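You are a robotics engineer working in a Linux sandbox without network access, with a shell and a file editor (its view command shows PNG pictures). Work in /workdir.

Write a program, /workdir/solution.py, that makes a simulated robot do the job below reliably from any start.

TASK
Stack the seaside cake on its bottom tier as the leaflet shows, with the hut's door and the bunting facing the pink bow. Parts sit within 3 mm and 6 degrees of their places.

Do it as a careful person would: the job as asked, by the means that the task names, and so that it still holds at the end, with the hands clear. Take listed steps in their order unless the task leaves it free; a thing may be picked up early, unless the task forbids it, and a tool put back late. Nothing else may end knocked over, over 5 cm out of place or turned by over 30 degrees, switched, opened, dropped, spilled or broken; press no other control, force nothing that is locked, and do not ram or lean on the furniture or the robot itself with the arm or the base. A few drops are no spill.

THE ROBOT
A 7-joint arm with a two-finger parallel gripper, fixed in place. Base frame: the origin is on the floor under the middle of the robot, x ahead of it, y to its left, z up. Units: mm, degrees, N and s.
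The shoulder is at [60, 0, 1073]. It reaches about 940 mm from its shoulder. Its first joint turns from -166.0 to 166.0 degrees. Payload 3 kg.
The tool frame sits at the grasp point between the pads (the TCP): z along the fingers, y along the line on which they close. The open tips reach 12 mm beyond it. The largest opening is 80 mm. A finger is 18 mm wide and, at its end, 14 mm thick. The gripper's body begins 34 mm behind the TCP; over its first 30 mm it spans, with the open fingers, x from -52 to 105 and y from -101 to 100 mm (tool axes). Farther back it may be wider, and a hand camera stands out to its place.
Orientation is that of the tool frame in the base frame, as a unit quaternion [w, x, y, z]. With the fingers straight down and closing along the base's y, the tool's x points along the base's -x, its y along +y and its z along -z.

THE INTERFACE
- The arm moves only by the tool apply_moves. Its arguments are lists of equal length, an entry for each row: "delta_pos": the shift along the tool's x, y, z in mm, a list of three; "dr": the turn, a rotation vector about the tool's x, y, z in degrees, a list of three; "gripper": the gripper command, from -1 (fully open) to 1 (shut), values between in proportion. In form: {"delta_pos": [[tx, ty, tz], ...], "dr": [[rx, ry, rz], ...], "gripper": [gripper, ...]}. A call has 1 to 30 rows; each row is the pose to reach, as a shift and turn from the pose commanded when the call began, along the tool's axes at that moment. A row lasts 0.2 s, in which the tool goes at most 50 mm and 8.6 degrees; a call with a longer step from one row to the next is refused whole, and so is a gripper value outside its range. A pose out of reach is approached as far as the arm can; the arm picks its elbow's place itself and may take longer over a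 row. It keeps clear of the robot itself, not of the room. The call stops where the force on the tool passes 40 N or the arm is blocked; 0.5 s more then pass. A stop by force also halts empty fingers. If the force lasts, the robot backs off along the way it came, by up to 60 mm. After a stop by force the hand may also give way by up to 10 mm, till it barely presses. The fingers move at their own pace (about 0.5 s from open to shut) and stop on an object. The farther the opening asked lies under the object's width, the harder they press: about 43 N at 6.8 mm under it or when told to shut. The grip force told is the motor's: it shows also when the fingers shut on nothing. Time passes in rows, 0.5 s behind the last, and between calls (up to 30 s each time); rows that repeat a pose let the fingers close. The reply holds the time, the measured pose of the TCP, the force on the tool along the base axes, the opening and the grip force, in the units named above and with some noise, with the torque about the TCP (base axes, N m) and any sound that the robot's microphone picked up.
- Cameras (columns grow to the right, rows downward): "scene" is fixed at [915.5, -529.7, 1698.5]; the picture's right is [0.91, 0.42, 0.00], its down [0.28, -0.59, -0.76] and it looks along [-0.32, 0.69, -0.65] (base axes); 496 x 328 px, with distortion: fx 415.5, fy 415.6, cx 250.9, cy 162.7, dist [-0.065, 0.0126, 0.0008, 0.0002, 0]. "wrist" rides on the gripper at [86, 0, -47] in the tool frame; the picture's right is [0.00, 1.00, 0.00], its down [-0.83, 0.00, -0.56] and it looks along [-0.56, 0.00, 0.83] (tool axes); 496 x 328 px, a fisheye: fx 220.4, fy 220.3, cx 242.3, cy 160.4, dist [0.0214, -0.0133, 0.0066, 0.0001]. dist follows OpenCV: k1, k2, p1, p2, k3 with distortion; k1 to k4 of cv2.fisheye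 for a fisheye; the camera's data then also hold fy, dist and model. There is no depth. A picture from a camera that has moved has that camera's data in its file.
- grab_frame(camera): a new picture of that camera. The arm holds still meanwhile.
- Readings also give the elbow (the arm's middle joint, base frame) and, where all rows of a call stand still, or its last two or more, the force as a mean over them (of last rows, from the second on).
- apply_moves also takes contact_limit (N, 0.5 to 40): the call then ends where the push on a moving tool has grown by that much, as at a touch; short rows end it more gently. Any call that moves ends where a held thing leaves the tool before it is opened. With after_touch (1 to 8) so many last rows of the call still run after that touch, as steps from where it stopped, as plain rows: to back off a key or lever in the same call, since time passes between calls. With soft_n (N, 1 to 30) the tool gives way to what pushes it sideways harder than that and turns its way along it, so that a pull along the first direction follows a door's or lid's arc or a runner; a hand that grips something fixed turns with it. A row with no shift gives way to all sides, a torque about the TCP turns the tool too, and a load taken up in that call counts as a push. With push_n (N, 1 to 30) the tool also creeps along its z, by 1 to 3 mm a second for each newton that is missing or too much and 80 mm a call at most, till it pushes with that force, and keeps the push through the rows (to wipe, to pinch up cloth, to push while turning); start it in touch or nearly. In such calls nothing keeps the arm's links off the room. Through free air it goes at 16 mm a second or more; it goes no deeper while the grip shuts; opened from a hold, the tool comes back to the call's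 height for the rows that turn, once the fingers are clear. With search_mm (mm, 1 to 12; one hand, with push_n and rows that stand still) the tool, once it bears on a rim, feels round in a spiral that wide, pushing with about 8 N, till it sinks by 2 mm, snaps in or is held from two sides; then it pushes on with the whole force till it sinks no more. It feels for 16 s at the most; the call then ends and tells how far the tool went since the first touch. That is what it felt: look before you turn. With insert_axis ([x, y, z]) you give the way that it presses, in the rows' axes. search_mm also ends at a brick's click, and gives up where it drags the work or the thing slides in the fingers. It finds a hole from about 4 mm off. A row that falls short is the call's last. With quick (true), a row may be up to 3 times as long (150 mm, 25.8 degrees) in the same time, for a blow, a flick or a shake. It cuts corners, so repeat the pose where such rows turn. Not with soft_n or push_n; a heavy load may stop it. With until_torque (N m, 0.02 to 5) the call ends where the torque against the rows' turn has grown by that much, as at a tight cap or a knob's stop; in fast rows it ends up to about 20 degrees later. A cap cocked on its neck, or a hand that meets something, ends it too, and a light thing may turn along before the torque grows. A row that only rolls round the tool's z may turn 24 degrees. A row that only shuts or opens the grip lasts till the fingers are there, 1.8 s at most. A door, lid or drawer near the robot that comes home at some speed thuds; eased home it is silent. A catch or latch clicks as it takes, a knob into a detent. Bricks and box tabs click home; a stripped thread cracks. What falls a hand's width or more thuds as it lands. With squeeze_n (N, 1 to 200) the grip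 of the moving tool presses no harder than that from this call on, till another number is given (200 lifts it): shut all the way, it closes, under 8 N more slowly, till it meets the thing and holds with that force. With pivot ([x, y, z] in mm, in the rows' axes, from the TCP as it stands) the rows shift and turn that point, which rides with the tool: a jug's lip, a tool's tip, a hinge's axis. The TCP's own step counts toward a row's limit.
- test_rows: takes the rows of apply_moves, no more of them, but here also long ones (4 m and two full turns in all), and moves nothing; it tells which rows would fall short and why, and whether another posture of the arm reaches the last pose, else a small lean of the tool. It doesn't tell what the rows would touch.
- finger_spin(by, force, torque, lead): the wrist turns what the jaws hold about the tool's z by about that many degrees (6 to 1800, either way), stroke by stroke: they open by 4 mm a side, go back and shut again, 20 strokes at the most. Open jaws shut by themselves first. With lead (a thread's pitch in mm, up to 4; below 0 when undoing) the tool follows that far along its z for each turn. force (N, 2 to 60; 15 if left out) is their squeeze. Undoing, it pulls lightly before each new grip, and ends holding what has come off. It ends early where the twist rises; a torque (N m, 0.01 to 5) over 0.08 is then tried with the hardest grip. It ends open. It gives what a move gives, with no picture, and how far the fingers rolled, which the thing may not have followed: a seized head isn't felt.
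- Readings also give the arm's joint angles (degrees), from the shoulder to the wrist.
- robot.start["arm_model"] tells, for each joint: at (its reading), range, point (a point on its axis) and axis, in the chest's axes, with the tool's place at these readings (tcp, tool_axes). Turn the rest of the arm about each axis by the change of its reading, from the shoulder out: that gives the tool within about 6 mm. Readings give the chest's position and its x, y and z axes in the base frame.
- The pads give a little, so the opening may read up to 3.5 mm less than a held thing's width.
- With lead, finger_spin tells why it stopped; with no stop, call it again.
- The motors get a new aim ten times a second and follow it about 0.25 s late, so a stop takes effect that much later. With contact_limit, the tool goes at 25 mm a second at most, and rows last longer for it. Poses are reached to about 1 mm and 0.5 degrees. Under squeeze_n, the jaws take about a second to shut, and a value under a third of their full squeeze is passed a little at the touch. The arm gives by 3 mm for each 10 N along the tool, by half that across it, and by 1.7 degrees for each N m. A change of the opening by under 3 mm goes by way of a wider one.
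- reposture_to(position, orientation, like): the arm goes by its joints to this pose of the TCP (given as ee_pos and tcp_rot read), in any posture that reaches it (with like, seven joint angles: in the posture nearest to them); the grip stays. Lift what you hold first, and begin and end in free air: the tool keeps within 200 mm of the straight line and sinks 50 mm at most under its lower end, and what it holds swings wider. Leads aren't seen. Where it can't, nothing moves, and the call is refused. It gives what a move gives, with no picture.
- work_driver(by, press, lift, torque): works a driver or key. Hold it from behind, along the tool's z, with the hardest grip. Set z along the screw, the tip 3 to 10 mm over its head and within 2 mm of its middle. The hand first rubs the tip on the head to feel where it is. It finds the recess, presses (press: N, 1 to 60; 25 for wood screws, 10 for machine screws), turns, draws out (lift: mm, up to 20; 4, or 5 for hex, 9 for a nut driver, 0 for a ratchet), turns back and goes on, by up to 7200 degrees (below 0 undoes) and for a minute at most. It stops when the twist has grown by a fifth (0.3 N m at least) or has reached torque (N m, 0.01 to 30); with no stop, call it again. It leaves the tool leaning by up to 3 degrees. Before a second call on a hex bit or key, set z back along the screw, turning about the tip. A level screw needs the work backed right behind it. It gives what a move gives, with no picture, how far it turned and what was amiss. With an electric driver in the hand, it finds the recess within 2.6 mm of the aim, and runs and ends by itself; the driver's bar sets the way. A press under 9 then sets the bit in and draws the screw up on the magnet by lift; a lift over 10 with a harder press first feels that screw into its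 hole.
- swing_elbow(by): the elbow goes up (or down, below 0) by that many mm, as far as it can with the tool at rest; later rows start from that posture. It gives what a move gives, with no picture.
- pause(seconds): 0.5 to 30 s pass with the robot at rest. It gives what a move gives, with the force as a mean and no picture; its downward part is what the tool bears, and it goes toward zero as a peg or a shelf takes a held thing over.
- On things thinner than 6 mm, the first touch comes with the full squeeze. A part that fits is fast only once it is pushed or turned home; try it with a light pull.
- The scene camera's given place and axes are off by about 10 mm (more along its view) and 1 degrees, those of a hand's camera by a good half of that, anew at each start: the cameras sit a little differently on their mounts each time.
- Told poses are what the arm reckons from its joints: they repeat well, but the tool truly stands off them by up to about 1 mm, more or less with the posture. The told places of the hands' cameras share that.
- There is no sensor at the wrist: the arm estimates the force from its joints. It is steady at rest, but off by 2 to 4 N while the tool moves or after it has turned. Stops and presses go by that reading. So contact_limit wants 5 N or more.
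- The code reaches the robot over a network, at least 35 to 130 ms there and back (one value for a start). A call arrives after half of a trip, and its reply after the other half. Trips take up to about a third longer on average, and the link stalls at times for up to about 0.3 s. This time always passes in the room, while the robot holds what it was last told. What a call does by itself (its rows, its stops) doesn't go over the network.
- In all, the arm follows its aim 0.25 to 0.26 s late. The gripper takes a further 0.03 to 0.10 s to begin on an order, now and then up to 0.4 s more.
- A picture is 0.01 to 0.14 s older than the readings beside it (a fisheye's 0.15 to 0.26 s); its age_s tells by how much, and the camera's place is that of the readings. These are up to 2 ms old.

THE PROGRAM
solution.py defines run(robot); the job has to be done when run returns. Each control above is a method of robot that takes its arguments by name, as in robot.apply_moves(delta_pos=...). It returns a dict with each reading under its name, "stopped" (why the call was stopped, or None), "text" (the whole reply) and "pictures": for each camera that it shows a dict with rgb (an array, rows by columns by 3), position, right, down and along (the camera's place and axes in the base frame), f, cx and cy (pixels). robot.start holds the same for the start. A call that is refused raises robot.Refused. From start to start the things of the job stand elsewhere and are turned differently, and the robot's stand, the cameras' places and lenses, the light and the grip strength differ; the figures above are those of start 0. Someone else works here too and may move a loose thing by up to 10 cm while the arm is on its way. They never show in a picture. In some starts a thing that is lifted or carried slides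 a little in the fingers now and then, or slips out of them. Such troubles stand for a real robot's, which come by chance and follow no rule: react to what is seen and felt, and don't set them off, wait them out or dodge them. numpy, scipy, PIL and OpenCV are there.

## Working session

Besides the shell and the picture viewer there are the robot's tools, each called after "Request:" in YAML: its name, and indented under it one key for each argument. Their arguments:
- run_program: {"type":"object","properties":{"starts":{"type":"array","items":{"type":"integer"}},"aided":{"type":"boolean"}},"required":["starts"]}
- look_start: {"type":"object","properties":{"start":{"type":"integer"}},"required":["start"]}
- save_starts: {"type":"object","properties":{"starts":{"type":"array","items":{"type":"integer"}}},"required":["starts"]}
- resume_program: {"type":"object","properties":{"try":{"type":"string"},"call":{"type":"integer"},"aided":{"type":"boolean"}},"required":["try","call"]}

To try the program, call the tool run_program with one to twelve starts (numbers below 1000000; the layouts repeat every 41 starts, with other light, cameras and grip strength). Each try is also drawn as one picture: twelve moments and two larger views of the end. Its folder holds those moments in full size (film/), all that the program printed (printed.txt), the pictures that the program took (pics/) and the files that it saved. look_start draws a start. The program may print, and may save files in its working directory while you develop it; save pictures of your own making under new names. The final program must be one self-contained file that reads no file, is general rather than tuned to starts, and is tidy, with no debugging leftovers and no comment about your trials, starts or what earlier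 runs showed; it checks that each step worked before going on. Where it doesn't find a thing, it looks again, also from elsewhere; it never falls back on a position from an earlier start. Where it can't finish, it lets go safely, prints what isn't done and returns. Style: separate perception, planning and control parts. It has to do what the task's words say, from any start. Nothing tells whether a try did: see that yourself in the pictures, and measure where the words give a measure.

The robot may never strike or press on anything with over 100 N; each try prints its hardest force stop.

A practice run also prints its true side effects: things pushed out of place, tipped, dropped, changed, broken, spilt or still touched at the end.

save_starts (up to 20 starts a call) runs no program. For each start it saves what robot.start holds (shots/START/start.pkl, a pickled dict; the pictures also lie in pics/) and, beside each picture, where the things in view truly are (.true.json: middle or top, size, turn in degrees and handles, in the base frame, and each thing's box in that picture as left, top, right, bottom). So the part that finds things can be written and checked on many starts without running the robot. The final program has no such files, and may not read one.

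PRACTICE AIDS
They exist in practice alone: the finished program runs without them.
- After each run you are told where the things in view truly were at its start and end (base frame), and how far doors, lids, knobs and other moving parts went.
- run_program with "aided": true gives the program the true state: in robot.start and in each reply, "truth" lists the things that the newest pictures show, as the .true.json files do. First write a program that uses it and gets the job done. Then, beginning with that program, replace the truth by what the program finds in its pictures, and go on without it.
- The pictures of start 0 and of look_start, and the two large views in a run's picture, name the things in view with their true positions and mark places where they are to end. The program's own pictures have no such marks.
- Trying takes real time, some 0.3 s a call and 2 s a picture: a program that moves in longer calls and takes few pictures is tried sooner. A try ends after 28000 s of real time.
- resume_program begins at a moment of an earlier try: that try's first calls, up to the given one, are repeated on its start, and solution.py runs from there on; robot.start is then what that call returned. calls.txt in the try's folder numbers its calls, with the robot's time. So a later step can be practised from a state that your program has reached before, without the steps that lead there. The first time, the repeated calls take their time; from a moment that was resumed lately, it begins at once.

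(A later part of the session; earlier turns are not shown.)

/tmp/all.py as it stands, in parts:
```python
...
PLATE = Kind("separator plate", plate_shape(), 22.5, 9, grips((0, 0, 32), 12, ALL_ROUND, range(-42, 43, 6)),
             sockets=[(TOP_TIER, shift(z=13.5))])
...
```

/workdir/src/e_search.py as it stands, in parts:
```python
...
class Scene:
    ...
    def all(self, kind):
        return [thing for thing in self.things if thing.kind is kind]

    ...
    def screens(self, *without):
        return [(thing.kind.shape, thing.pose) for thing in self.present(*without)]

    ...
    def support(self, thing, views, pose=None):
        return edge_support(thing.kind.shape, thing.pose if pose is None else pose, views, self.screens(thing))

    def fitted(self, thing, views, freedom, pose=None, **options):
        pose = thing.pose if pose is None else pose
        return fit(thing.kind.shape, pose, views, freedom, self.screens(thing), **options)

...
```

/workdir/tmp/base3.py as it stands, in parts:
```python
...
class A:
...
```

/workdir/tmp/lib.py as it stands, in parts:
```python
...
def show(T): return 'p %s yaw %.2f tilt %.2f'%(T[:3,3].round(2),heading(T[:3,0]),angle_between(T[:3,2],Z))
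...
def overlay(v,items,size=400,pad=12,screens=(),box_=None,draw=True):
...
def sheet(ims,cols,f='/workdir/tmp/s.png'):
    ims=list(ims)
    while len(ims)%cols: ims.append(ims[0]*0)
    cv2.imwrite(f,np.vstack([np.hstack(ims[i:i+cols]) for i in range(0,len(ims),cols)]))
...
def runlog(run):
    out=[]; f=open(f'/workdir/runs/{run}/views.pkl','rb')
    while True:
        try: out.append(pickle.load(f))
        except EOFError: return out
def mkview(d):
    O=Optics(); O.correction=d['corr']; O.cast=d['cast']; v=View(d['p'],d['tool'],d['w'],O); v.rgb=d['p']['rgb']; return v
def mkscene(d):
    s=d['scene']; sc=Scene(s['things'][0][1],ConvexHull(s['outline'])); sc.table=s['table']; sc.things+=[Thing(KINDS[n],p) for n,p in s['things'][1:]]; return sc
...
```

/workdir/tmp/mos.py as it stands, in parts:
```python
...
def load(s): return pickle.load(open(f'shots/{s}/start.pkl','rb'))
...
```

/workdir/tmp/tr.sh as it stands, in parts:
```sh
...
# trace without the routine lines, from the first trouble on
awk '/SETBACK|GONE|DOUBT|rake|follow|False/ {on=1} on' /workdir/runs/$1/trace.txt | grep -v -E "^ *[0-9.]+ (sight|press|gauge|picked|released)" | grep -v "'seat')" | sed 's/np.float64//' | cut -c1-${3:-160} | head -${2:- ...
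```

Request:
run_program:
  starts: [300,301,302,303,304,305,306,307,308,309,310,311]
  aided: true

```text
start 300: the program ran to its end; ended at 7068 s after 5632 calls; force stops 0; side effects: none; picture: runs/034_start300/film.png
truly, at the start (base frame, mm): bottom tier middle [271.0, 627.0, 780.0], turned -8.0 degrees; cake pillar middle [23.0, 463.0, 801.0], turned 0.0 degrees; cake pillar middle [87.0, 463.0, 801.0], turned 0.0 degrees; cake pillar middle [23.0, 527.0, 801.0], turned 0.0 degrees; cake pillar middle [87.0, 527.0, 801.0], turned 0.0 degrees; separator plate middle [28.0, 683.0, 763.0], turned 6.0 degrees; top tier middle [616.0, 656.0, 796.0], turned 118.0 degrees; beach hut middle [685.0, 504.0, 775.0], turned -33.0 degrees; beach ball middle [327.0, 455.0, 762.0], turned 29.0 degrees; bunting arch middle [535.0, 546.0, 799.0], turned 0.0 degrees
truly, at the end (base frame, mm): bottom tier middle [272.0, 630.0, 780.0], turned -8.0 degrees; cake pillar middle [240.0, 674.0, 839.0], turned -5.0 degrees; cake pillar middle [229.0, 599.0, 839.0], turned -9.0 degrees; cake pillar middle [304.0, 588.0, 839.0], turned -9.0 degrees; separator plate middle [272.0, 631.0, 911.0], turned 172.0 degrees; top tier middle [609.0, 660.0, 796.0], turned 112.0 degrees; beach hut middle [272.0, 631.0, 839.0], turned -8.0 degrees; beach ball middle [340.0, 621.0, 824.0], turned -70.0 degrees; bunting arch middle [535.0, 546.0, 799.0], turned 0.0 degrees
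Setback: the separator plate isn't where it was.
Not done: top tier, bunting arch.

start 301: the program ran to its end; ended at 646 s after 400 calls; force stops 0; side effects: none; picture: runs/034_start301/film.png
truly, at the start (base frame, mm): bottom tier middle [194.0, 609.0, 780.0], turned -101.0 degrees; cake pillar middle [-77.0, 463.0, 801.0], turned 0.0 degrees; cake pillar middle [-13.0, 463.0, 801.0], turned 0.0 degrees; cake pillar middle [-77.0, 527.0, 801.0], turned 0.0 degrees; cake pillar middle [-13.0, 527.0, 801.0], turned 0.0 degrees; separator plate middle [-84.0, 662.0, 763.0], turned 115.0 degrees; top tier middle [403.0, 759.0, 796.0], turned 15.0 degrees; beach hut middle [469.0, 399.0, 775.0], turned 152.0 degrees; beach ball middle [635.0, 556.0, 753.0], turned -77.0 degrees; bunting arch middle [435.0, 546.0, 799.0], turned 0.0 degrees
truly, at the end (base frame, mm): bottom tier middle [196.0, 612.0, 780.0], turned -100.0 degrees; cake pillar middle [165.0, 656.0, 839.0], turned -98.0 degrees; cake pillar middle [152.0, 581.0, 839.0], turned -102.0 degrees; cake pillar middle [227.0, 568.0, 839.0], turned -69.0 degrees; separator plate middle [196.0, 613.0, 911.0], turned -100.0 degrees; top tier middle [195.0, 613.0, 957.0], turned -99.0 degrees; beach hut middle [196.0, 612.0, 839.0], turned -100.0 degrees; beach ball middle [183.0, 544.0, 824.0], turned -175.0 degrees; bunting arch middle [197.0, 613.0, 998.0], turned -100.0 degrees
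Setback: the beach ball doesn't sit in its place.
The cake is stacked.

start 302: the program ran to its end; ended at 594 s after 377 calls; force stops 0; side effects: none; picture: runs/034_start302/film.png
truly, at the start (base frame, mm): bottom tier middle [514.0, 364.0, 780.0], turned -31.0 degrees; cake pillar middle [238.0, 488.0, 801.0], turned -45.0 degrees; cake pillar middle [283.0, 443.0, 801.0], turned -45.0 degrees; cake pillar middle [283.0, 533.0, 801.0], turned -45.0 degrees; cake pillar middle [328.0, 488.0, 801.0], turned -45.0 degrees; separator plate middle [405.0, 623.0, 763.0], turned -17.0 degrees; top tier middle [796.0, 232.0, 796.0], turned 152.0 degrees; beach hut middle [540.0, 136.0, 775.0], turned 138.0 degrees; beach ball middle [747.0, 501.0, 762.0], turned 109.0 degrees; bunting arch middle [658.0, 185.0, 799.0], turned -45.0 degrees
truly, at the end (base frame, mm): bottom tier middle [514.0, 364.0, 780.0], turned -31.0 degrees; cake pillar middle [501.0, 416.0, 839.0], turned -104.0 degrees; cake pillar middle [462.0, 351.0, 839.0], turned -124.0 degrees; cake pillar middle [527.0, 312.0, 839.0], turned -123.0 degrees; separator plate middle [514.0, 365.0, 911.0], turned -31.0 degrees; top tier middle [514.0, 365.0, 957.0], turned 150.0 degrees; beach hut middle [514.0, 364.0, 839.0], turned -31.0 degrees; beach ball middle [574.0, 329.0, 824.0], turned 178.0 degrees; bunting arch middle [513.0, 364.0, 998.0], turned -30.0 degrees
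The cake is stacked.

start 303: the program ran to its end; ended at 597 s after 376 calls; force stops 0; side effects: none; picture: runs/034_start303/film.png
truly, at the start (base frame, mm): bottom tier middle [458.0, 324.0, 780.0], turned 44.0 degrees; cake pillar middle [202.0, 453.0, 801.0], turned -45.0 degrees; cake pillar middle [247.0, 407.0, 801.0], turned -45.0 degrees; cake pillar middle [247.0, 498.0, 801.0], turned -45.0 degrees; cake pillar middle [293.0, 453.0, 801.0], turned -45.0 degrees; separator plate middle [355.0, 567.0, 763.0], turned -40.0 degrees; top tier middle [733.0, 284.0, 796.0], turned -149.0 degrees; beach hut middle [690.0, 6.0, 775.0], turned -37.0 degrees; beach ball middle [516.0, 178.0, 762.0], turned 82.0 degrees; bunting arch middle [623.0, 149.0, 799.0], turned -45.0 degrees; leaflet middle [413.0, 800.0, 873.0], turned -49.0 degrees
truly, at the end (base frame, mm): bottom tier middle [457.0, 323.0, 780.0], turned 44.0 degrees; cake pillar middle [512.0, 323.0, 839.0], turned 47.0 degrees; cake pillar middle [404.0, 324.0, 839.0], turned 45.0 degrees; cake pillar middle [457.0, 269.0, 839.0], turned 51.0 degrees; separator plate middle [458.0, 323.0, 911.0], turned -46.0 degrees; top tier middle [457.0, 323.0, 957.0], turned 44.0 degrees; beach hut middle [458.0, 323.0, 839.0], turned 44.0 degrees; bunting arch middle [456.0, 324.0, 998.0], turned 44.0 degrees
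The cake is stacked.

start 304: the program ran to its end; ended at 781 s after 533 calls; force stops 0; side effects: none; picture: runs/034_start304/film.png
truly, at the start (base frame, mm): bottom tier middle [528.0, 313.0, 780.0], turned -38.0 degrees; cake pillar middle [273.0, 382.0, 801.0], turned -45.0 degrees; cake pillar middle [318.0, 337.0, 801.0], turned -45.0 degrees; cake pillar middle [318.0, 427.0, 801.0], turned -45.0 degrees; cake pillar middle [363.0, 382.0, 801.0], turned -45.0 degrees; separator plate middle [383.0, 558.0, 763.0], turned 100.0 degrees; top tier middle [733.0, 217.0, 796.0], turned -126.0 degrees; beach hut middle [617.0, -24.0, 775.0], turned 80.0 degrees; beach ball middle [492.0, 106.0, 762.0], turned 127.0 degrees; bunting arch middle [694.0, 79.0, 799.0], turned -45.0 degrees
truly, at the end (base frame, mm): bottom tier middle [529.0, 307.0, 780.0], turned -40.0 degrees; cake pillar middle [524.0, 361.0, 839.0], turned 138.0 degrees; cake pillar middle [476.0, 302.0, 839.0], turned -175.0 degrees; cake pillar middle [534.0, 253.0, 839.0], turned -173.0 degrees; separator plate middle [530.0, 307.0, 911.0], turned 140.0 degrees; top tier middle [529.0, 308.0, 957.0], turned -40.0 degrees; beach hut middle [529.0, 307.0, 839.0], turned -40.0 degrees; beach ball middle [582.0, 263.0, 824.0], turned -129.0 degrees; bunting arch middle [529.0, 308.0, 997.0], turned -40.0 degrees
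Setback: the beach ball isn't where it was.
Setback: the beach ball doesn't sit in its place.
The cake is stacked.

start 305: the program ran to its end; ended at 651 s after 388 calls; force stops 0; side effects: none; picture: runs/034_start305/film.png
truly, at the start (base frame, mm): bottom tier middle [618.0, 359.0, 780.0], turned 148.0 degrees; cake pillar middle [308.0, 488.0, 801.0], turned -45.0 degrees; cake pillar middle [353.0, 443.0, 801.0], turned -45.0 degrees; cake pillar middle [353.0, 533.0, 801.0], turned -45.0 degrees; cake pillar middle [399.0, 488.0, 801.0], turned -45.0 degrees; separator plate middle [369.0, 684.0, 763.0], turned 119.0 degrees; top tier middle [860.0, 290.0, 796.0], turned 142.0 degrees; beach hut middle [493.0, 223.0, 775.0], turned 178.0 degrees; beach ball middle [778.0, 205.0, 762.0], turned 29.0 degrees; bunting arch middle [729.0, 185.0, 799.0], turned -45.0 degrees
truly, at the end (base frame, mm): bottom tier middle [618.0, 359.0, 780.0], turned 148.0 degrees; cake pillar middle [607.0, 412.0, 839.0], turned 146.0 degrees; cake pillar middle [566.0, 347.0, 839.0], turned 146.0 degrees; cake pillar middle [630.0, 307.0, 839.0], turned -167.0 degrees; separator plate middle [619.0, 359.0, 911.0], turned 58.0 degrees; top tier middle [620.0, 359.0, 957.0], turned -32.0 degrees; beach hut middle [619.0, 359.0, 839.0], turned 148.0 degrees; beach ball middle [560.0, 396.0, 824.0], turned -47.0 degrees; bunting arch middle [619.0, 358.0, 998.0], turned 148.0 degrees
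Setback: the beach hut isn't where it was.
The cake is stacked.

start 306: the program ran to its end; ended at 631 s after 369 calls; force stops 0; side effects: none; picture: runs/034_start306/film.png
truly, at the start (base frame, mm): bottom tier middle [410.0, 244.0, 780.0], turned -119.0 degrees; cake pillar middle [238.0, 417.0, 801.0], turned -45.0 degrees; cake pillar middle [283.0, 372.0, 801.0], turned -45.0 degrees; cake pillar middle [283.0, 462.0, 801.0], turned -45.0 degrees; cake pillar middle [328.0, 417.0, 801.0], turned -45.0 degrees; separator plate middle [385.0, 547.0, 763.0], turned -39.0 degrees; top tier middle [834.0, 236.0, 796.0], turned -116.0 degrees; beach hut middle [617.0, 353.0, 775.0], turned 28.0 degrees; beach ball middle [580.0, 6.0, 762.0], turned -73.0 degrees; bunting arch middle [658.0, 114.0, 799.0], turned -45.0 degrees; leaflet middle [497.0, 756.0, 873.0], turned -38.0 degrees
truly, at the end (base frame, mm): bottom tier middle [409.0, 243.0, 780.0], turned -119.0 degrees; cake pillar middle [461.0, 258.0, 839.0], turned -111.0 degrees; cake pillar middle [357.0, 229.0, 839.0], turned -81.0 degrees; cake pillar middle [424.0, 192.0, 839.0], turned -105.0 degrees; separator plate middle [410.0, 244.0, 911.0], turned -29.0 degrees; top tier middle [410.0, 244.0, 957.0], turned 60.0 degrees; beach hut middle [410.0, 243.0, 839.0], turned -119.0 degrees; beach ball middle [376.0, 183.0, 824.0], turned -180.0 degrees; bunting arch middle [410.0, 243.0, 998.0], turned -120.0 degrees
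The cake is stacked.

start 307: the program ran to its end; ended at 615 s after 373 calls; force stops 0; side effects: none; picture: runs/034_start307/film.png
truly, at the start (base frame, mm): bottom tier middle [236.0, 600.0, 780.0], turned -46.0 degrees; cake pillar middle [-27.0, 513.0, 801.0], turned 0.0 degrees; cake pillar middle [37.0, 513.0, 801.0], turned 0.0 degrees; cake pillar middle [-27.0, 577.0, 801.0], turned 0.0 degrees; cake pillar middle [37.0, 577.0, 801.0], turned 0.0 degrees; separator plate middle [-127.0, 721.0, 763.0], turned -27.0 degrees; top tier middle [493.0, 739.0, 796.0], turned -21.0 degrees; beach hut middle [618.0, 601.0, 775.0], turned -79.0 degrees; beach ball middle [441.0, 526.0, 768.0], turned -1.0 degrees; bunting arch middle [485.0, 596.0, 799.0], turned 0.0 degrees
truly, at the end (base frame, mm): bottom tier middle [236.0, 599.0, 780.0], turned -46.0 degrees; cake pillar middle [290.0, 598.0, 839.0], turned -45.0 degrees; cake pillar middle [238.0, 653.0, 839.0], turned -47.0 degrees; cake pillar middle [235.0, 545.0, 839.0], turned -48.0 degrees; cake pillar middle [183.0, 601.0, 839.0], turned -48.0 degrees; separator plate middle [236.0, 599.0, 911.0], turned -46.0 degrees; top tier middle [236.0, 599.0, 957.0], turned -46.0 degrees; beach hut middle [237.0, 599.0, 839.0], turned -46.0 degrees; beach ball middle [284.0, 550.0, 824.0], turned -63.0 degrees; bunting arch middle [236.0, 599.0, 997.0], turned -46.0 degrees
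The cake is stacked.

start 308: the program ran to its end; ended at 593 s after 360 calls; force stops 0; side effects: none; picture: runs/034_start308/film.png
truly, at the start (base frame, mm): bottom tier middle [470.0, 373.0, 780.0], turned 158.0 degrees; cake pillar middle [202.0, 453.0, 801.0], turned -45.0 degrees; cake pillar middle [247.0, 407.0, 801.0], turned -45.0 degrees; cake pillar middle [247.0, 498.0, 801.0], turned -45.0 degrees; cake pillar middle [293.0, 453.0, 801.0], turned -45.0 degrees; separator plate middle [343.0, 598.0, 763.0], turned 140.0 degrees; top tier middle [774.0, 114.0, 796.0], turned 135.0 degrees; beach hut middle [650.0, 241.0, 775.0], turned 179.0 degrees; beach ball middle [731.0, -19.0, 750.0], turned 31.0 degrees; bunting arch middle [623.0, 149.0, 799.0], turned -45.0 degrees
truly, at the end (base frame, mm): bottom tier middle [471.0, 372.0, 780.0], turned 158.0 degrees; cake pillar middle [450.0, 422.0, 839.0], turned 171.0 degrees; cake pillar middle [422.0, 351.0, 839.0], turned 158.0 degrees; cake pillar middle [492.0, 323.0, 839.0], turned -157.0 degrees; separator plate middle [472.0, 372.0, 911.0], turned 68.0 degrees; top tier middle [471.0, 372.0, 957.0], turned -22.0 degrees; beach hut middle [472.0, 372.0, 839.0], turned 158.0 degrees; beach ball middle [407.0, 399.0, 824.0], turned 173.0 degrees; bunting arch middle [471.0, 372.0, 997.0], turned 158.0 degrees
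The cake is stacked.

start 309: the program ran to its end; ended at 591 s after 369 calls; force stops 0; side effects: none; picture: runs/034_start309/film.png
truly, at the start (base frame, mm): bottom tier middle [543.0, 309.0, 780.0], turned 154.0 degrees; cake pillar middle [238.0, 417.0, 801.0], turned -45.0 degrees; cake pillar middle [283.0, 372.0, 801.0], turned -45.0 degrees; cake pillar middle [283.0, 462.0, 801.0], turned -45.0 degrees; cake pillar middle [328.0, 417.0, 801.0], turned -45.0 degrees; separator plate middle [385.0, 543.0, 763.0], turned -39.0 degrees; top tier middle [791.0, 149.0, 796.0], turned 173.0 degrees; beach hut middle [621.0, -48.0, 775.0], turned 160.0 degrees; beach ball middle [782.0, 2.0, 762.0], turned -125.0 degrees; bunting arch middle [658.0, 114.0, 799.0], turned -45.0 degrees
truly, at the end (base frame, mm): bottom tier middle [543.0, 309.0, 780.0], turned 154.0 degrees; cake pillar middle [526.0, 360.0, 839.0], turned -167.0 degrees; cake pillar middle [492.0, 292.0, 839.0], turned 167.0 degrees; cake pillar middle [560.0, 258.0, 839.0], turned -175.0 degrees; separator plate middle [543.0, 310.0, 911.0], turned 64.0 degrees; top tier middle [543.0, 310.0, 957.0], turned -27.0 degrees; beach hut middle [543.0, 309.0, 839.0], turned 154.0 degrees; beach ball middle [481.0, 339.0, 824.0], turned -70.0 degrees; bunting arch middle [543.0, 310.0, 997.0], turned 153.0 degrees
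The cake is stacked.

start 310: the program ran to its end; ended at 666 s after 411 calls; force stops 0; side effects: none; picture: runs/034_start310/film.png
truly, at the start (base frame, mm): bottom tier middle [220.0, 600.0, 780.0], turned 90.0 degrees; cake pillar middle [-27.0, 513.0, 801.0], turned 0.0 degrees; cake pillar middle [37.0, 513.0, 801.0], turned 0.0 degrees; cake pillar middle [-27.0, 577.0, 801.0], turned 0.0 degrees; cake pillar middle [37.0, 577.0, 801.0], turned 0.0 degrees; separator plate middle [-70.0, 701.0, 763.0], turned -69.0 degrees; top tier middle [448.0, 799.0, 796.0], turned 110.0 degrees; beach hut middle [405.0, 451.0, 775.0], turned 17.0 degrees; beach ball middle [256.0, 757.0, 762.0], turned -64.0 degrees; bunting arch middle [485.0, 596.0, 799.0], turned 0.0 degrees
truly, at the end (base frame, mm): bottom tier middle [220.0, 599.0, 780.0], turned 90.0 degrees; cake pillar middle [182.0, 638.0, 839.0], turned 87.0 degrees; cake pillar middle [182.0, 561.0, 839.0], turned 92.0 degrees; cake pillar middle [258.0, 561.0, 839.0], turned 89.0 degrees; separator plate middle [220.0, 600.0, 911.0], turned 90.0 degrees; top tier middle [220.0, 600.0, 957.0], turned -90.0 degrees; beach hut middle [220.0, 600.0, 839.0], turned 90.0 degrees; beach ball middle [220.0, 669.0, 824.0], turned 134.0 degrees; bunting arch middle [221.0, 599.0, 998.0], turned 90.0 degrees
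The cake is stacked.

start 311: the program ran to its end; ended at 992 s after 613 calls; force stops 0; side effects: none; picture: runs/034_start311/film.png
truly, at the start (base frame, mm): bottom tier middle [506.0, 368.0, 780.0], turned -129.0 degrees; cake pillar middle [238.0, 417.0, 801.0], turned -45.0 degrees; cake pillar middle [283.0, 372.0, 801.0], turned -45.0 degrees; cake pillar middle [283.0, 462.0, 801.0], turned -45.0 degrees; cake pillar middle [328.0, 417.0, 801.0], turned -45.0 degrees; separator plate middle [335.0, 594.0, 763.0], turned 56.0 degrees; top tier middle [732.0, 259.0, 796.0], turned 4.0 degrees; beach hut middle [346.0, 224.0, 775.0], turned -63.0 degrees; beach ball middle [788.0, 79.0, 762.0], turned -177.0 degrees; bunting arch middle [658.0, 114.0, 799.0], turned -45.0 degrees
truly, at the end (base frame, mm): bottom tier middle [506.0, 367.0, 780.0], turned -129.0 degrees; cake pillar middle [501.0, 421.0, 839.0], turned -155.0 degrees; cake pillar middle [453.0, 362.0, 839.0], turned 138.0 degrees; cake pillar middle [512.0, 314.0, 839.0], turned -160.0 degrees; separator plate middle [506.0, 367.0, 911.0], turned -39.0 degrees; top tier middle [506.0, 367.0, 957.0], turned 51.0 degrees; beach hut middle [507.0, 367.0, 839.0], turned -129.0 degrees; beach ball middle [463.0, 314.0, 824.0], turned -8.0 degrees; bunting arch middle [507.0, 366.0, 998.0], turned -129.0 degrees
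Setback: the separator plate slipped out of the fingers.
Setback: the arm was stopped: None.
Setback: the top tier isn't where it was.
The cake is stacked.
```

```bash
cd /workdir; grep -n -m1 "top tier" runs/034_start300/trace.txt | head -1; awk '/released separator/ {on=1} on' runs/034_start300/trace.txt | sed 's/np.float64//' | cut -c1-170 | head -40
```

```text
2:  15.0 locate top tier [1, 2, 3] True p[619.  655.6 742.2] y-60.8 t0.0 0.81 ERR [ 3.  -0.4  2.2] y1 t0 16.7s
 482.6 released separator plate v 50 [ -0.2   0.   -0.1   0.    0.  157.5] 0.65 ERR [-0.8 -0.6  1. ] y-0 t0
 496.5 locate top tier [51, 52] True p[615.3 655.6 740.1] y-62.2 t0.0 0.85 ERR [-0.7 -0.4  0.1] y-0 t0 15.7s
 496.5 transfer top tier ((4.2), 21.5, 'lean 24/24', 'seat') 6.2s
 524.4 picked top tier v 53 w 21.6
 532.4 sight 54 hand [ 0.6  0.6  0.3 -0.1  0.3 -0.3] 0.87 base [-4.2  4.1 -0.  -0. ] 0.29 w 21.6 ERR [-0.6 -1.   0.2] y-0 t0
 535.0 sight 55 hand [ 0.   0.1 -0.4  0.1 -0.1 -0.1] 0.87 base [-1.3  1.6 -0.   0.1] 0.28 w 21.6 ERR [-0.9 -0.6  0.7] y-0 t0
 546.3 press 41.5 12 True went 2.8 side [0.  0.2] [0.1, 0.0, 0.4]
 548.8 sight 56 hand [-0.2  0.3  0.4  0.  -0.1 -0. ] 0.87 base [-0.8  2.4 -0.  -0. ] 0.32 w 21.6 ERR [-0.9 -1.4 -0. ] y-0 t0
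 553.1 press 41.5 12 True went 2.8 side [0.1 0.7] [-0.4, -0.7, -0.3]
 555.7 sight 57 hand [-0.  -0.2 -0.3  0.  -0.1  0. ] 0.87 base [-0.7  1.8 -0.  -0. ] 0.37 w 21.6 ERR [-0.5 -0.9  0.5] y1 t0
 565.9 press 41.5 12 True went 2.4 side [0.1 0.3] [-0.7, -0.3, -0.1]
 568.4 sight 58 hand [ 0.1 -0.1  0.1 -0.2 -0.3 -0.1] 0.87 base [-0.1  0.8 -0.  -0. ] 0.40 w 21.6 ERR [-0.3 -1.4  0.5] y1 t0
 575.1 press 41.5 12 True went 2.6 side [0.1 0.5] [0.9, 1.1, -0.4]
 577.7 sight 59 hand [ 0.3  0.2  0.  -0.1 -0.2 -0. ] 0.87 base [ 0.2  0.5 -0.  -0.1] 0.39 w 21.6 ERR [-0.8 -1.4  0.3] y1 t0
 586.6 press 41.5 12 True went 2.6 side [-0.2 -0.3] [-1.0, -0.1, 1.0]
 589.4 sight 60 hand [-0.1 -0.3 -0.3 -0.1 -0.3 -0.1] 0.88 base [-0.  -0.2 -0.  -0. ] 0.40 w 21.6 ERR [-0.5 -0.4  1. ] y1 t0
 600.9 press 41.5 12 True went 2.4 side [-0.2  0.9] [0.4, -0.3, 0.5]
 603.4 sight 61 hand [-0.  -0.  -0.   0.  -0.2 -0.1] 0.87 base [ 0.2 -0.1 -0.  -0.1] 0.41 w 21.6 ERR [-0.9 -1.1  0.5] y1 t0
 612.3 press 41.5 12 True went 3.0 side [0.5 0.3] [-0.8, 0.4, 0.8]
 615.0 sight 62 hand [ 0.2 -0.   0.2  0.1 -0.4  0. ] 0.86 base [ 0.2 -0.3 -0.  -0.1] 0.39 w 21.6 ERR [-0.8 -1.   1. ] y0 t0
 621.6 press 41.5 12 True went 3.4 side [-0.1  0.4] [-1.0, -0.6, -0.2]
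 624.2 sight 63 hand [ 0.3 -0.1 -0.4 -0.1 -0.5  0. ] 0.87 base [-0.1 -0.5 -0.   0. ] 0.37 w 21.6 ERR [-1.  -0.6  0.5] y0 t0
 630.8 press 41.5 12 True went 3.5 side [-0.2  0.1] [-1.3, -1.3, 1.8]
 633.4 sight 64 hand [ 0.1  0.2  0.3 -0.1 -0.1 -0.1] 0.86 base [ 0.5 -0.6 -0.  -0.1] 0.34 w 21.6 ERR [-0.8 -0.6 -0.2] y0 t0
 641.3 press 41.5 12 True went 3.2 side [ 0.  -0.1] [-0.7, -0.2, 1.3]
 643.9 sight 65 hand [-0.1  0.  -0.1  0.  -0.1  0.1] 0.86 base [ 0.3 -0.4 -0.  -0.1] 0.32 w 21.6 ERR [-0.6 -1.  -0. ] y0 t0
 651.8 press 41.5 12 True went 2.9 side [-0.1 -0.2] [-0.2, 0.9, 0.3]
 654.3 sight 66 hand [ 0.1  0.   0.   0.  -0.   0. ] 0.87 base [ 0.2 -0.7 -0.  -0.1] 0.31 w 21.6 ERR [-0.7 -0.7  0.1] y0 t0
 659.7 press 41.5 12 True went 2.6 side [-0.2  0.1] [0.0, 0.0, 0.3]
 662.3 sight 67 hand [ 0.1 -0.3  0.1  0.  -0.   0. ] 0.87 base [-0.1 -0.4 -0.  -0. ] 0.30 w 21.6 ERR [-0.4 -1.  -0. ] y0 t0
 673.6 press 41.5 12 True went 3.0 side [-0.2 -0.1] [1.3, -0.3, 0.9]
 676.2 sight 68 hand [ 0.2  0.2 -0.1  0.  -0.   0. ] 0.86 base [-0.3 -0.9 -0.   0. ] 0.29 w 21.6 ERR [-0.6 -0.9  0.5] y0 t0
 682.8 press 41.5 12 True went 2.6 side [0.3 0.5] [0.9, 1.1, -0.1]
 683.8 place True False
 692.5 sight 69 hand [-0.8 -1.1 -0.2  0.1  0.1 -0.1] 0.87 w 21.6 ERR [-0.4 -0.2  0.1] y0 t0
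 694.9 sight 70 hand [-0.3  0.3  0.   0.1  0.1  0.1] 0.87 w 21.6 ERR [-0.4  0.2 -0.4] y1 t0
 702.4 press 8.1 12 False went 3.2 side [0.5 0.2] [0.4, 1.8, 5.4]
 706.1 place False True
 723.9 locate top tier [71, 72] True p[615.  655.5 740.2] y-62.6 t0.0 0.85 ERR [-1.  -0.5  0.2] y0 t0 4.5s
 723.9 transfer top tier ((3.6), 21.5, 'lean 24/24', 'seat') 1.9s
```

```bash
cd /workdir; for n in 301 304; do echo == $n; awk '/transfer beach ball/ {on=1} /transfer cake pillar/ {on=0} on' runs/034_start$n/trace.txt | sed 's/np.float64//' | cut -c1-150 | head -42; done
```

```text
== 301
 130.4 transfer beach ball ((10.6), 28, 'lean 30/65', 'seat') 11.7s
 156.9 picked beach ball v 17 w 26.3
 165.8 sight 18 hand [ -5.5   0.9  -0.4   2.7  -2.7 -13.6] 0.77 base [-1.1 -0.9  0.1  0.3] 0.82 w 26.3 ERR [-1.2 -0.7  1. ] y1 t14
 168.2 sight 19 hand [ 0.2  0.1  0.1  0.  -0.2 -0.1] 0.75 base [-0.2 -0.7  0.   0. ] 0.61 w 26.3 ERR [-1.5 -0.2  1.5] y-0 t3
 177.3 press 26 12 True went 19.5 side [ 0.8 -0.8] [0.3, -0.9, 5.3]
 181.7 SETBACK the beach ball doesn't sit in its place v 20
 204.1 locate beach ball [23, 24] True p[182.9 543.8 802.4] y96.0 t0.5 0.72 ERR [-0.9 -1.3  0.9] y1 t0 7.1s
 204.1 transfer beach ball ((1.7), 28, 'lean 1/0', 'seat') 3.2s
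 223.3 picked beach ball v 25 w 26.3
 226.5 sight 26 hand [-0.3  0.1 -0.  -1.1  0.7  0.1] 0.73 base [-2.8  3.1  0.   0.4] 0.86 w 26.3 ERR [-0.9 -0.5 -0.5] y1 t1
 229.1 sight 27 hand [-0.6  0.1 -0.2  0.2  0.1  0.2] 0.70 base [-0.   0.1  0.  -0. ] 0.82 w 26.3 ERR [-0.6 -0.6 -0.3] y-0 t1
 237.0 press 26 12 False went 24.2 side [-0.1  0.3] [0.3, -4.7, 12.2]
 242.2 released beach ball v 28 [   1.    -0.7   -0.    -0.    -0.  -164. ] 0.77 ERR [-0.7 -0.6  0.5] y1 t0
 253.3 locate cake pillar [29, 30] True p[-13.2 461.5 743.6] y0.8 t0.3 0.72 ERR [-0.3 -1.2  0.3] y1 t0 1.0s
== 304
 126.2 transfer beach ball ((1.4), 28, 'lean 12/12', 'seat') 11.9s
 137.4 GONE beach ball [16] ERR [-40.5  33.4  13.1] y7 t70
 137.4 locate beach ball [16] True p[517.   87.7 743.1] y38.0 t70.4 0.77 ERR [-0.3 -0.4  0.6] y7 t70 6.4s
 137.4 SETBACK the beach ball isn't where it was v 16
 162.8 locate beach ball [19, 20] True p[517.   88.5 743.4] y37.3 t70.2 0.79 ERR [-0.5  0.1  1. ] y6 t70 5.4s
 162.8 transfer beach ball ((7.0), 28, 'lean 30/40', 'seat') 23.1s
 187.0 picked beach ball v 21 w 26.2
 194.9 sight 22 hand [-0.9  1.4 -0.5  4.2  0.8  2.7] 0.74 base [ 0.8 -0.5 -0.1 -0.1] 0.85 w 26.0 ERR [-1.1  0.9  0.7] y1 t2
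 197.3 sight 23 hand [-0.5 -0.3 -0.1  0.7  0.5  0.6] 0.79 base [ 0.1 -0.  -0.   0. ] 0.88 w 26.0 ERR [-1.   1.2  1.7] y1 t0
 201.8 press 26 12 True went 8.3 side [ 0.7 -0.8] [-2.7, 0.3, 2.3]
 204.5 sight 24 hand [-0.6  0.2 -0.1 -0.4  1.2  1.4] 0.80 base [-0.4  0.2  0.1  0. ] 0.85 w 26.0 ERR [-1.4  1.4  2. ] y-0 t3
 209.2 press 26 12 True went 9.5 side [ 0.2 -0.4] [-1.1, 1.9, 5.6]
 212.0 sight 25 hand [-0.2 -0.3  0.3 -0.1  1.7  0.1] 0.77 base [ 0.5  0.1 -0.1 -0.1] 0.82 w 26.0 ERR [-1.1  1.4  1.5] y-0 t3
 219.8 press 26 12 True went 7.9 side [-0.1 -1.3] [-0.5, -1.7, 0.9]
 222.5 sight 26 hand [-2.   0.  -1.   0.4  1.7  1.2] 0.75 base [-0.3  0.2 -0.   0. ] 0.79 w 26.0 ERR [-0.6  2.   2. ] y-0 t5
 227.5 press 26 12 True went 11.2 side [0.5 0.5] [1.0, 0.2, 3.9]
 230.3 sight 27 hand [-0.4  0.1 -0.1  0.5  2.8  0.5] 0.73 base [-0.2  0.3 -0.   0. ] 0.66 w 26.0 ERR [-0.9  2.3  1.3] y0 t7
 235.5 press 26 12 True went 10.3 side [ 0.4 -0.1] [0.5, 0.4, 4.5]
 238.3 sight 28 hand [-0.3  0.1 -0.3  0.2  2.7  0.5] 0.73 base [-0.1  0.1 -0.   0.1] 0.70 w 26.0 ERR [-1.3  1.9  2. ] y0 t7
 245.9 press 26 12 True went 6.5 side [ 0.1 -0.5] [-1.6, 0.3, 4.4]
 248.6 sight 29 hand [-0.2 -0.2 -0.3 -0.1  2.2  0.4] 0.73 base [ 0.3  0.2 -0.  -0. ] 0.73 w 26.0 ERR [-1.1  1.7  1.5] y-0 t5
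 255.8 press 26 12 True went 9.9 side [0.4 0. ] [-1.8, -0.7, 6.6]
 258.6 sight 30 hand [-0.1  0.2 -0.3  0.8  2.3  0.8] 0.71 base [-0.2  0.  -0.  -0. ] 0.69 w 26.0 ERR [-1.2  1.7  1.8] y-0 t6
 266.6 press 26 12 True went 8.8 side [0.6 0.2] [-1.6, -1.1, -2.1]
 269.4 sight 31 hand [ 0.   0.  -0.1  0.8  0.9 -0.1] 0.75 base [ 0.2  0.2 -0.   0. ] 0.64 w 26.0 ERR [-0.9  1.5  1.5] y0 t2
 278.9 press 26 12 True went 11.1 side [ 0.  -0.4] [-0.9, -0.3, 2.9]
 281.7 sight 32 hand [-0.5  0.1 -0.4  0.5  1.6  0.4] 0.74 base [-0.   0.4 -0.  -0. ] 0.68 w 26.0 ERR [-0.8  1.4  1.5] y0 t4
 288.6 press 26 12 True went 8.4 side [ 0.2 -0.4] [-1.7, -0.8, 4.7]
 291.3 sight 33 hand [-0.2  0.2 -0.1  0.3  1.7  0.5] 0.74 base [-0.1 -0.1 -0.   0. ] 0.65 w 25.8 ERR [-0.6  0.9  2. ] y0 t4
 297.2 press 26 12 True went 9.4 side [ 0.7 -0.2] [-1.3, -1.4, 4.2]
 300.1 sight 34 hand [-0.1  0.1 -0.   0.2  1.7  0.4] 0.76 base [-0.2  0.4 -0.  -0.1] 0.63 w 25.8 ERR [-0.9  1.1  1.8] y-1 t4
 309.4 press 26 12 True went 9.0 side [1.1 0.5] [1.6, -0.7, 2.2]
 312.2 sight 35 hand [-0.5  0.  -0.1  0.7  2.6  1. ] 0.70 base [-0.   0.4 -0.  -0. ] 0.66 w 25.8 ERR [-0.5  2.1  1.7] y-0 t6
 317.8 press 26 12 True went 8.8 side [-0.2 -0.5] [-0.6, 0.3, 4.6]
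 320.5 sight 36 hand [-0.4 -0.2 -0.2  0.9  2.4  0.1] 0.71 base [-0.3  0.1 -0.  -0.1] 0.60 w 25.5 ERR [-1.3  0.9  1.5] y-0 t5
 332.8 press 26 12 False went 23.9 side [ 0.1 -0.8] [-2.9, -2.7, 7.9]
 337.6 SETBACK the beach ball doesn't sit in its place v 37
 360.2 locate beach ball [40, 41] True p[581.6 265.  802.9] y-25.7 t0.9 0.75 ERR [-1.2 -0.3  1.3] y-1 t0 4.9s
 360.2 transfer beach ball ((1.6), 28, 'lean 2/1', 'seat') 3.1s
 379.6 picked beach ball v 42 w 25.3
 382.6 sight 43 hand [-0.7  0.  -0.6  2.5 -0.2 -0.8] 0.81 base [ 4.  -5.6  0.1 -1.2] 0.90 w 25.3 ERR [-0.3 -0.6  0.8] y1 t3
 385.0 sight 44 hand [ 0.   0.4 -0.   0.5 -0.1  0.1] 0.80 base [-0.1  0.3  0.1 -0. ] 0.85 w 25.3 ERR [-0.5 -0.   1. ] y1 t1
```

```bash
cd /workdir; cat > tmp/v9.py <<'EOF'
import sys; A=sys.argv[1:]; exec(open('/workdir/tmp/lib.py').read())
L=runlog(A[0]); last=None
for i,d in enumerate(L[:int(A[1])]):
    t=[t for t in d['truth'] if t['name']==(A[2] if len(A)>2 else 'bottom tier')]
    if t:
        c=(tuple(t[0]['centre']),t[0]['yaw'],t[0]['tilt'])
        if c!=last: print(i,round(d['t']),c)
        last=c
EOF
export OMP_NUM_THREADS=1; for r in "034_start300 70" "034_start301 30" "034_start304 45"; do echo $r; python3 tmp/v9.py $r; done;  awk '/transfer separator/ {on=1} /locate top tier .51/ {on=0} on' runs/034_start300/trace.txt | sed 's/np.float64//' | cut -c1-150 | head -20
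```

```text
034_start300 70
0 4 ((271.0, 627.0, 780.0), -8.0, 0)
034_start301 30
0 5 ((194.0, 609.0, 780.0), -101.0, 0)
18 166 ((194.0, 610.0, 780.0), -101.0, 0)
20 182 ((196.0, 613.0, 780.0), -100.0, 0)
28 242 ((196.0, 612.0, 780.0), -100.0, 0)
034_start304 45
0 4 ((528.0, 313.0, 780.0), -38.0, 0)
25 212 ((529.0, 313.0, 780.0), -38.0, 0)
32 282 ((529.0, 314.0, 780.0), -38.0, 0)
37 338 ((529.0, 308.0, 780.0), -39.0, 0)
43 383 ((529.0, 308.0, 780.0), -40.0, 0)
 411.4 transfer separator plate ((0.0), 12, 'lean 0/0', 'seat') 8.1s
 438.0 picked separator plate v 47 w 11.6
 451.0 sight 48 hand [0.7 0.4 0.  0.1 0.1 0.2] 0.72 base [-0.  0.  0.  0.] 0.81 w 11.6 ERR [-1.2 -0.4 -0.3] y0 t0
 453.3 sight 49 hand [-0.1 -0.2  0.2 -0.1 -0.  -0. ] 0.75 base [-0.  0.  0.  0.] 0.78 w 11.6 ERR [-0.8 -0.2 -0.1] y-0 t0
 456.5 press 12 6 False went 12.1 side [-0.1  0.2] [-1.2, 0.8, -0.6]
 460.9 press 12 6 False went 12.1 side [-0.1 -0.3] [-1.5, -1.3, -0.7]
 465.6 press 12 6 True went 6.0 side [0.3 0.7] [0.8, 1.2, -0.4]
 478.7 press 17 12 False went 13.5 side [0.  0.3] [0.2, -2.7, 6.3]
 482.6 released separator plate v 50 [ -0.2   0.   -0.1   0.    0.  157.5] 0.65 ERR [-0.8 -0.6  1. ] y-0 t0
```

```bash
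cd /workdir; cat > tmp/v10.py <<'EOF'
exec(open('/workdir/tmp/lib.py').read())
L=runlog('034_start300'); ims=[]
sc0=mkscene(L[53]); P0=sc0.all(PLATE)[0].pose; print(show(P0))
for i in (50,54,55,59):
    v=mkview(L[i]); sc=mkscene(L[i]); pl=sc.all(PLATE)[0]
    print(i,show(pl.pose),'%.2f %.2f'%(sc.support(pl,[v]),sc.support(pl,[v],P0)), 'tier %.2f'%sc.support(sc.tier,[v]))
    if i in (54,55,59): ims.append(overlay(v,[(PLATE.shape,P0)],size=520,screens=sc.screens(pl),pad=40))
sheet(ims,3)
EOF
OMP_NUM_THREADS=1 python3 tmp/v10.py
```

```text
p [270.21 627.42 888.46] yaw 149.13 tilt 0.04
50 p [270.4  627.83 887.09] yaw 148.83 tilt 0.14 0.51 0.65 tier 0.84
54 p [270.21 627.42 888.46] yaw 149.13 tilt 0.04 0.46 0.46 tier 0.65
55 p [271.75 621.78 888.46] yaw 149.10 tilt 0.04 0.24 0.51 tier 0.68
59 p [270.84 614.65 888.45] yaw 149.12 tilt 0.04 0.37 0.41 tier 0.71
```

View /workdir/tmp/s.png

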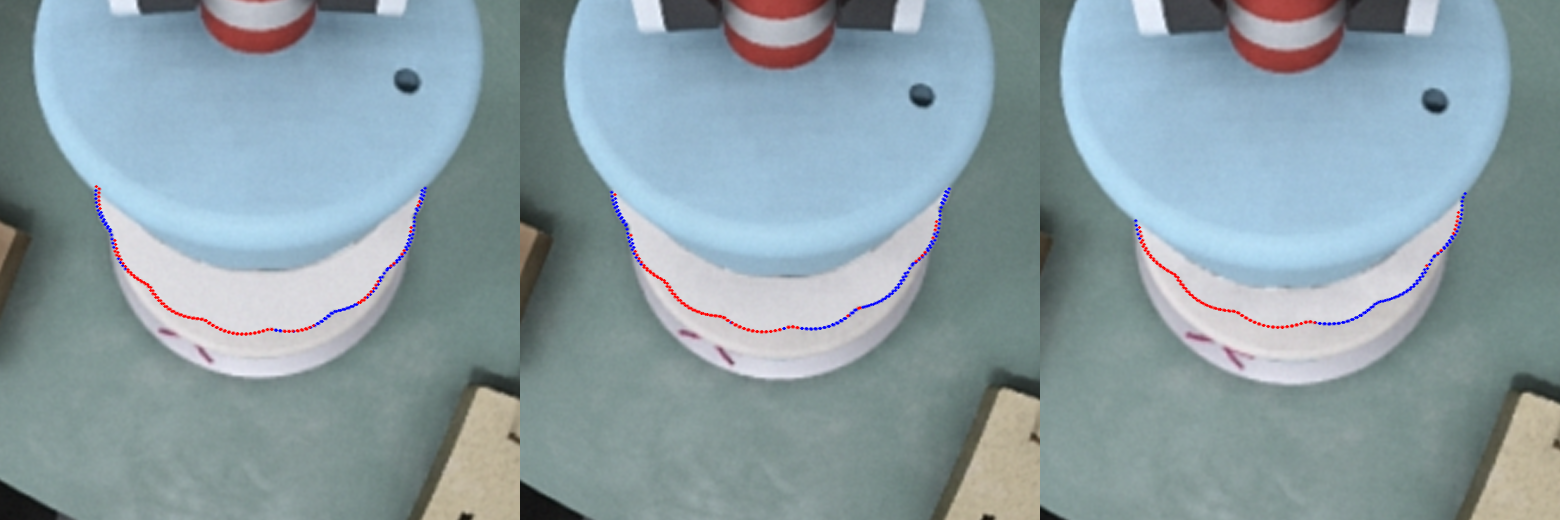

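```bash
cd /workdir; cat > tmp/v11.py <<'EOF'
exec(open('/workdir/tmp/lib.py').read())
import os
for run in sorted(os.listdir('runs')):
    if run[:3] not in ('024','030','033','034') or not os.path.exists(f'runs/{run}/views.pkl'): continue
    L=[]; f=open(f'runs/{run}/views.pkl','rb')
    try:
        while len(L)<80: L.append(pickle.load(f))
    except EOFError: pass
    H=[d for d in L if d['held'] and d['scene']['things'][d['held']][0]=='top tier']
    if not H: continue
    sc=mkscene(H[0]); pl=sc.all(PLATE)[0]; out=[]
    for d in H[:2]:
        v=[mkview(d)]; sc.things[d['held']].pose=d['scene']['things'][d['held']][1]
        F=(1,1,.05,.02,.02,.5); a=sc.fitted(pl,v,F); b=sc.fitted(sc.tier,v,F); c=sc.fitted(pl,v,F,blurs=(1.5,1,.7))
        out.append('%4.1f %4.1f (%.2f>%.2f) fine %4.1f %4.1f (%.2f) tier %4.1f %4.1f (%.2f>%.2f)'%(*(a-pl.pose)[:2,3],sc.support(pl,v),sc.support(pl,v,a),*(c-pl.pose)[:2,3],sc.support(pl,v,c),*(b-sc.tier.pose)[:2,3],sc.support(sc.tier,v),sc.support(sc.tier,v,b)))
    print(run[9:],len(H),'off %4.1f %4.1f'%tuple((pl.pose-sc.tier.pose)[:2,3]),out[-1])
EOF
OMP_NUM_THREADS=1 python3 tmp/v11.py
```

```text
143 2 off -0.0 -0.4  0.3  0.4 (0.70>0.79) fine  0.3  0.4 (0.79) tier  0.1 -0.3 (0.46>0.51)
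144 2 off -0.3 -0.3  0.1  0.7 (0.60>0.76) fine  0.1  0.7 (0.76) tier  0.0 -0.1 (0.78>0.77)
149 2 off -0.5  0.2  0.6 -0.4 (0.55>0.68) fine  0.6 -0.4 (0.68) tier -1.0  0.0 (0.65>0.83)
151 7 off  0.2 -0.5  0.4 -0.1 (0.68>0.69) fine  0.4 -0.1 (0.70) tier  0.1 -0.1 (0.78>0.78)
153 2 off  0.1  0.0  0.2  0.1 (0.48>0.49) fine  0.2  0.1 (0.49) tier -0.1 -0.2 (0.61>0.62)
154 4 off -0.0 -0.1  0.0  0.0 (0.00>0.00) fine  0.0  0.0 (0.00) tier  0.0  0.0 (0.00>0.00)
159 8 off -0.0  0.4 -0.3  0.0 (0.61>0.61) fine -0.3  0.0 (0.61) tier  0.5 -0.2 (0.68>0.70)
160 2 off -0.2  0.5 -0.5 -0.4 (0.57>0.79) fine -0.5 -0.4 (0.79) tier  0.0  0.0 (0.00>0.00)
44 2 off -0.1  0.4 -0.4 -0.3 (0.63>0.77) fine -0.4 -0.3 (0.77) tier  0.0  0.0 (0.10>0.10)
80 2 off  0.3  0.3 -0.1  0.1 (0.46>0.46) fine -0.1  0.1 (0.46) tier  0.4  0.2 (0.80>0.83)
96 2 off  0.6  0.2 -0.3 -0.1 (0.64>0.66) fine -0.3 -0.1 (0.66) tier -0.1 -0.2 (0.57>0.58)
209 2 off  0.0  0.3  0.5  0.1 (0.55>0.62) fine  0.5  0.1 (0.62) tier -0.7 -0.4 (0.73>0.79)
210 2 off  0.3 -0.3 -0.1 -0.0 (0.61>0.62) fine -0.1 -0.0 (0.62) tier -0.1  0.2 (0.82>0.81)
211 2 off  0.2 -0.1  0.0  0.5 (0.63>0.70) fine  0.0  0.5 (0.70) tier  0.4  0.0 (0.87>0.87)
213 2 off -0.3  0.1  0.4 -0.3 (0.69>0.76) fine  0.4 -0.3 (0.76) tier -0.6  0.3 (0.78>0.82)
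215 2 off -0.3 -0.4  0.4  0.2 (0.69>0.76) fine  0.4  0.2 (0.76) tier -1.1 -0.0 (0.69>0.80)
217 2 off  0.1  0.2 -0.2 -0.2 (0.46>0.47) fine -0.2 -0.2 (0.47) tier -0.1  0.2 (0.84>0.84)
238 2 off -0.1 -0.0  0.3 -0.4 (0.69>0.73) fine  0.3 -0.4 (0.73) tier -0.3 -0.4 (0.37>0.46)
255 2 off  0.7  0.0 -0.2 -0.3 (0.71>0.77) fine -0.2 -0.3 (0.77) tier -0.0  0.0 (0.44>0.44)
269 2 off -0.5  0.1 -0.1  0.5 (0.70>0.79) fine -0.1  0.5 (0.79) tier  0.0  0.0 (0.00>0.00)
273 2 off -0.3  0.1  0.3  0.2 (0.56>0.60) fine  0.3  0.2 (0.60) tier -0.7 -0.3 (0.63>0.66)
167 2 off  0.3  0.3 -0.0  0.2 (0.76>0.77) fine -0.0  0.2 (0.77) tier -0.1 -0.1 (0.01>0.01)
230 2 off -0.2 -0.5 -0.1  0.2 (0.63>0.64) fine -0.1  0.2 (0.64) tier -0.1  0.1 (0.73>0.73)
300 23 off -0.2  0.1  0.1  0.0 (0.51>0.51) fine  0.1  0.0 (0.51) tier -0.5  0.0 (0.65>0.67)
301 2 off  0.2  0.5  0.2 -0.1 (0.48>0.48) fine  0.2 -0.1 (0.48) tier -0.4 -0.3 (0.59>0.60)
302 2 off  0.1  0.0 -0.3  0.5 (0.40>0.45) fine -0.3  0.5 (0.45) tier  0.3  0.1 (0.74>0.74)
303 2 off  0.2  0.2  0.3 -0.3 (0.67>0.72) fine  0.3 -0.3 (0.72) tier -0.1 -0.6 (0.78>0.81)
304 1 off -0.0  0.0  0.2 -0.3 (0.41>0.42) fine  0.2 -0.3 (0.42) tier -1.1  0.4 (0.66>0.78)
305 2 off  0.3  0.2  0.3  0.0 (0.57>0.59) fine  0.3  0.0 (0.59) tier  0.4  0.2 (0.69>0.70)
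306 2 off  0.1 -0.3  0.7  0.5 (0.47>0.61) fine  0.7  0.5 (0.61) tier -0.3 -0.3 (0.59>0.60)
307 2 off -0.5 -1.1 -0.3  0.7 (0.53>0.75) fine -0.3  0.7 (0.75) tier -0.1 -0.1 (0.57>0.57)
308 2 off -0.6 -0.3  1.2 -0.2 (0.45>0.71) fine  1.2 -0.2 (0.71) tier  0.1 -0.5 (0.83>0.85)
309 2 off  0.6  0.3  0.0 -0.0 (0.62>0.62) fine  0.0 -0.0 (0.62) tier -0.1 -0.2 (0.75>0.75)
310 4 off -0.2  0.0  0.0  0.0 (0.00>0.00) fine  0.0  0.0 (0.00) tier  0.0  0.0 (0.00>0.00)
311 18 off -0.2  0.4  0.2 -0.6 (0.66>0.79) fine  0.2 -0.6 (0.79) tier -0.2  0.3 (0.83>0.83)
```

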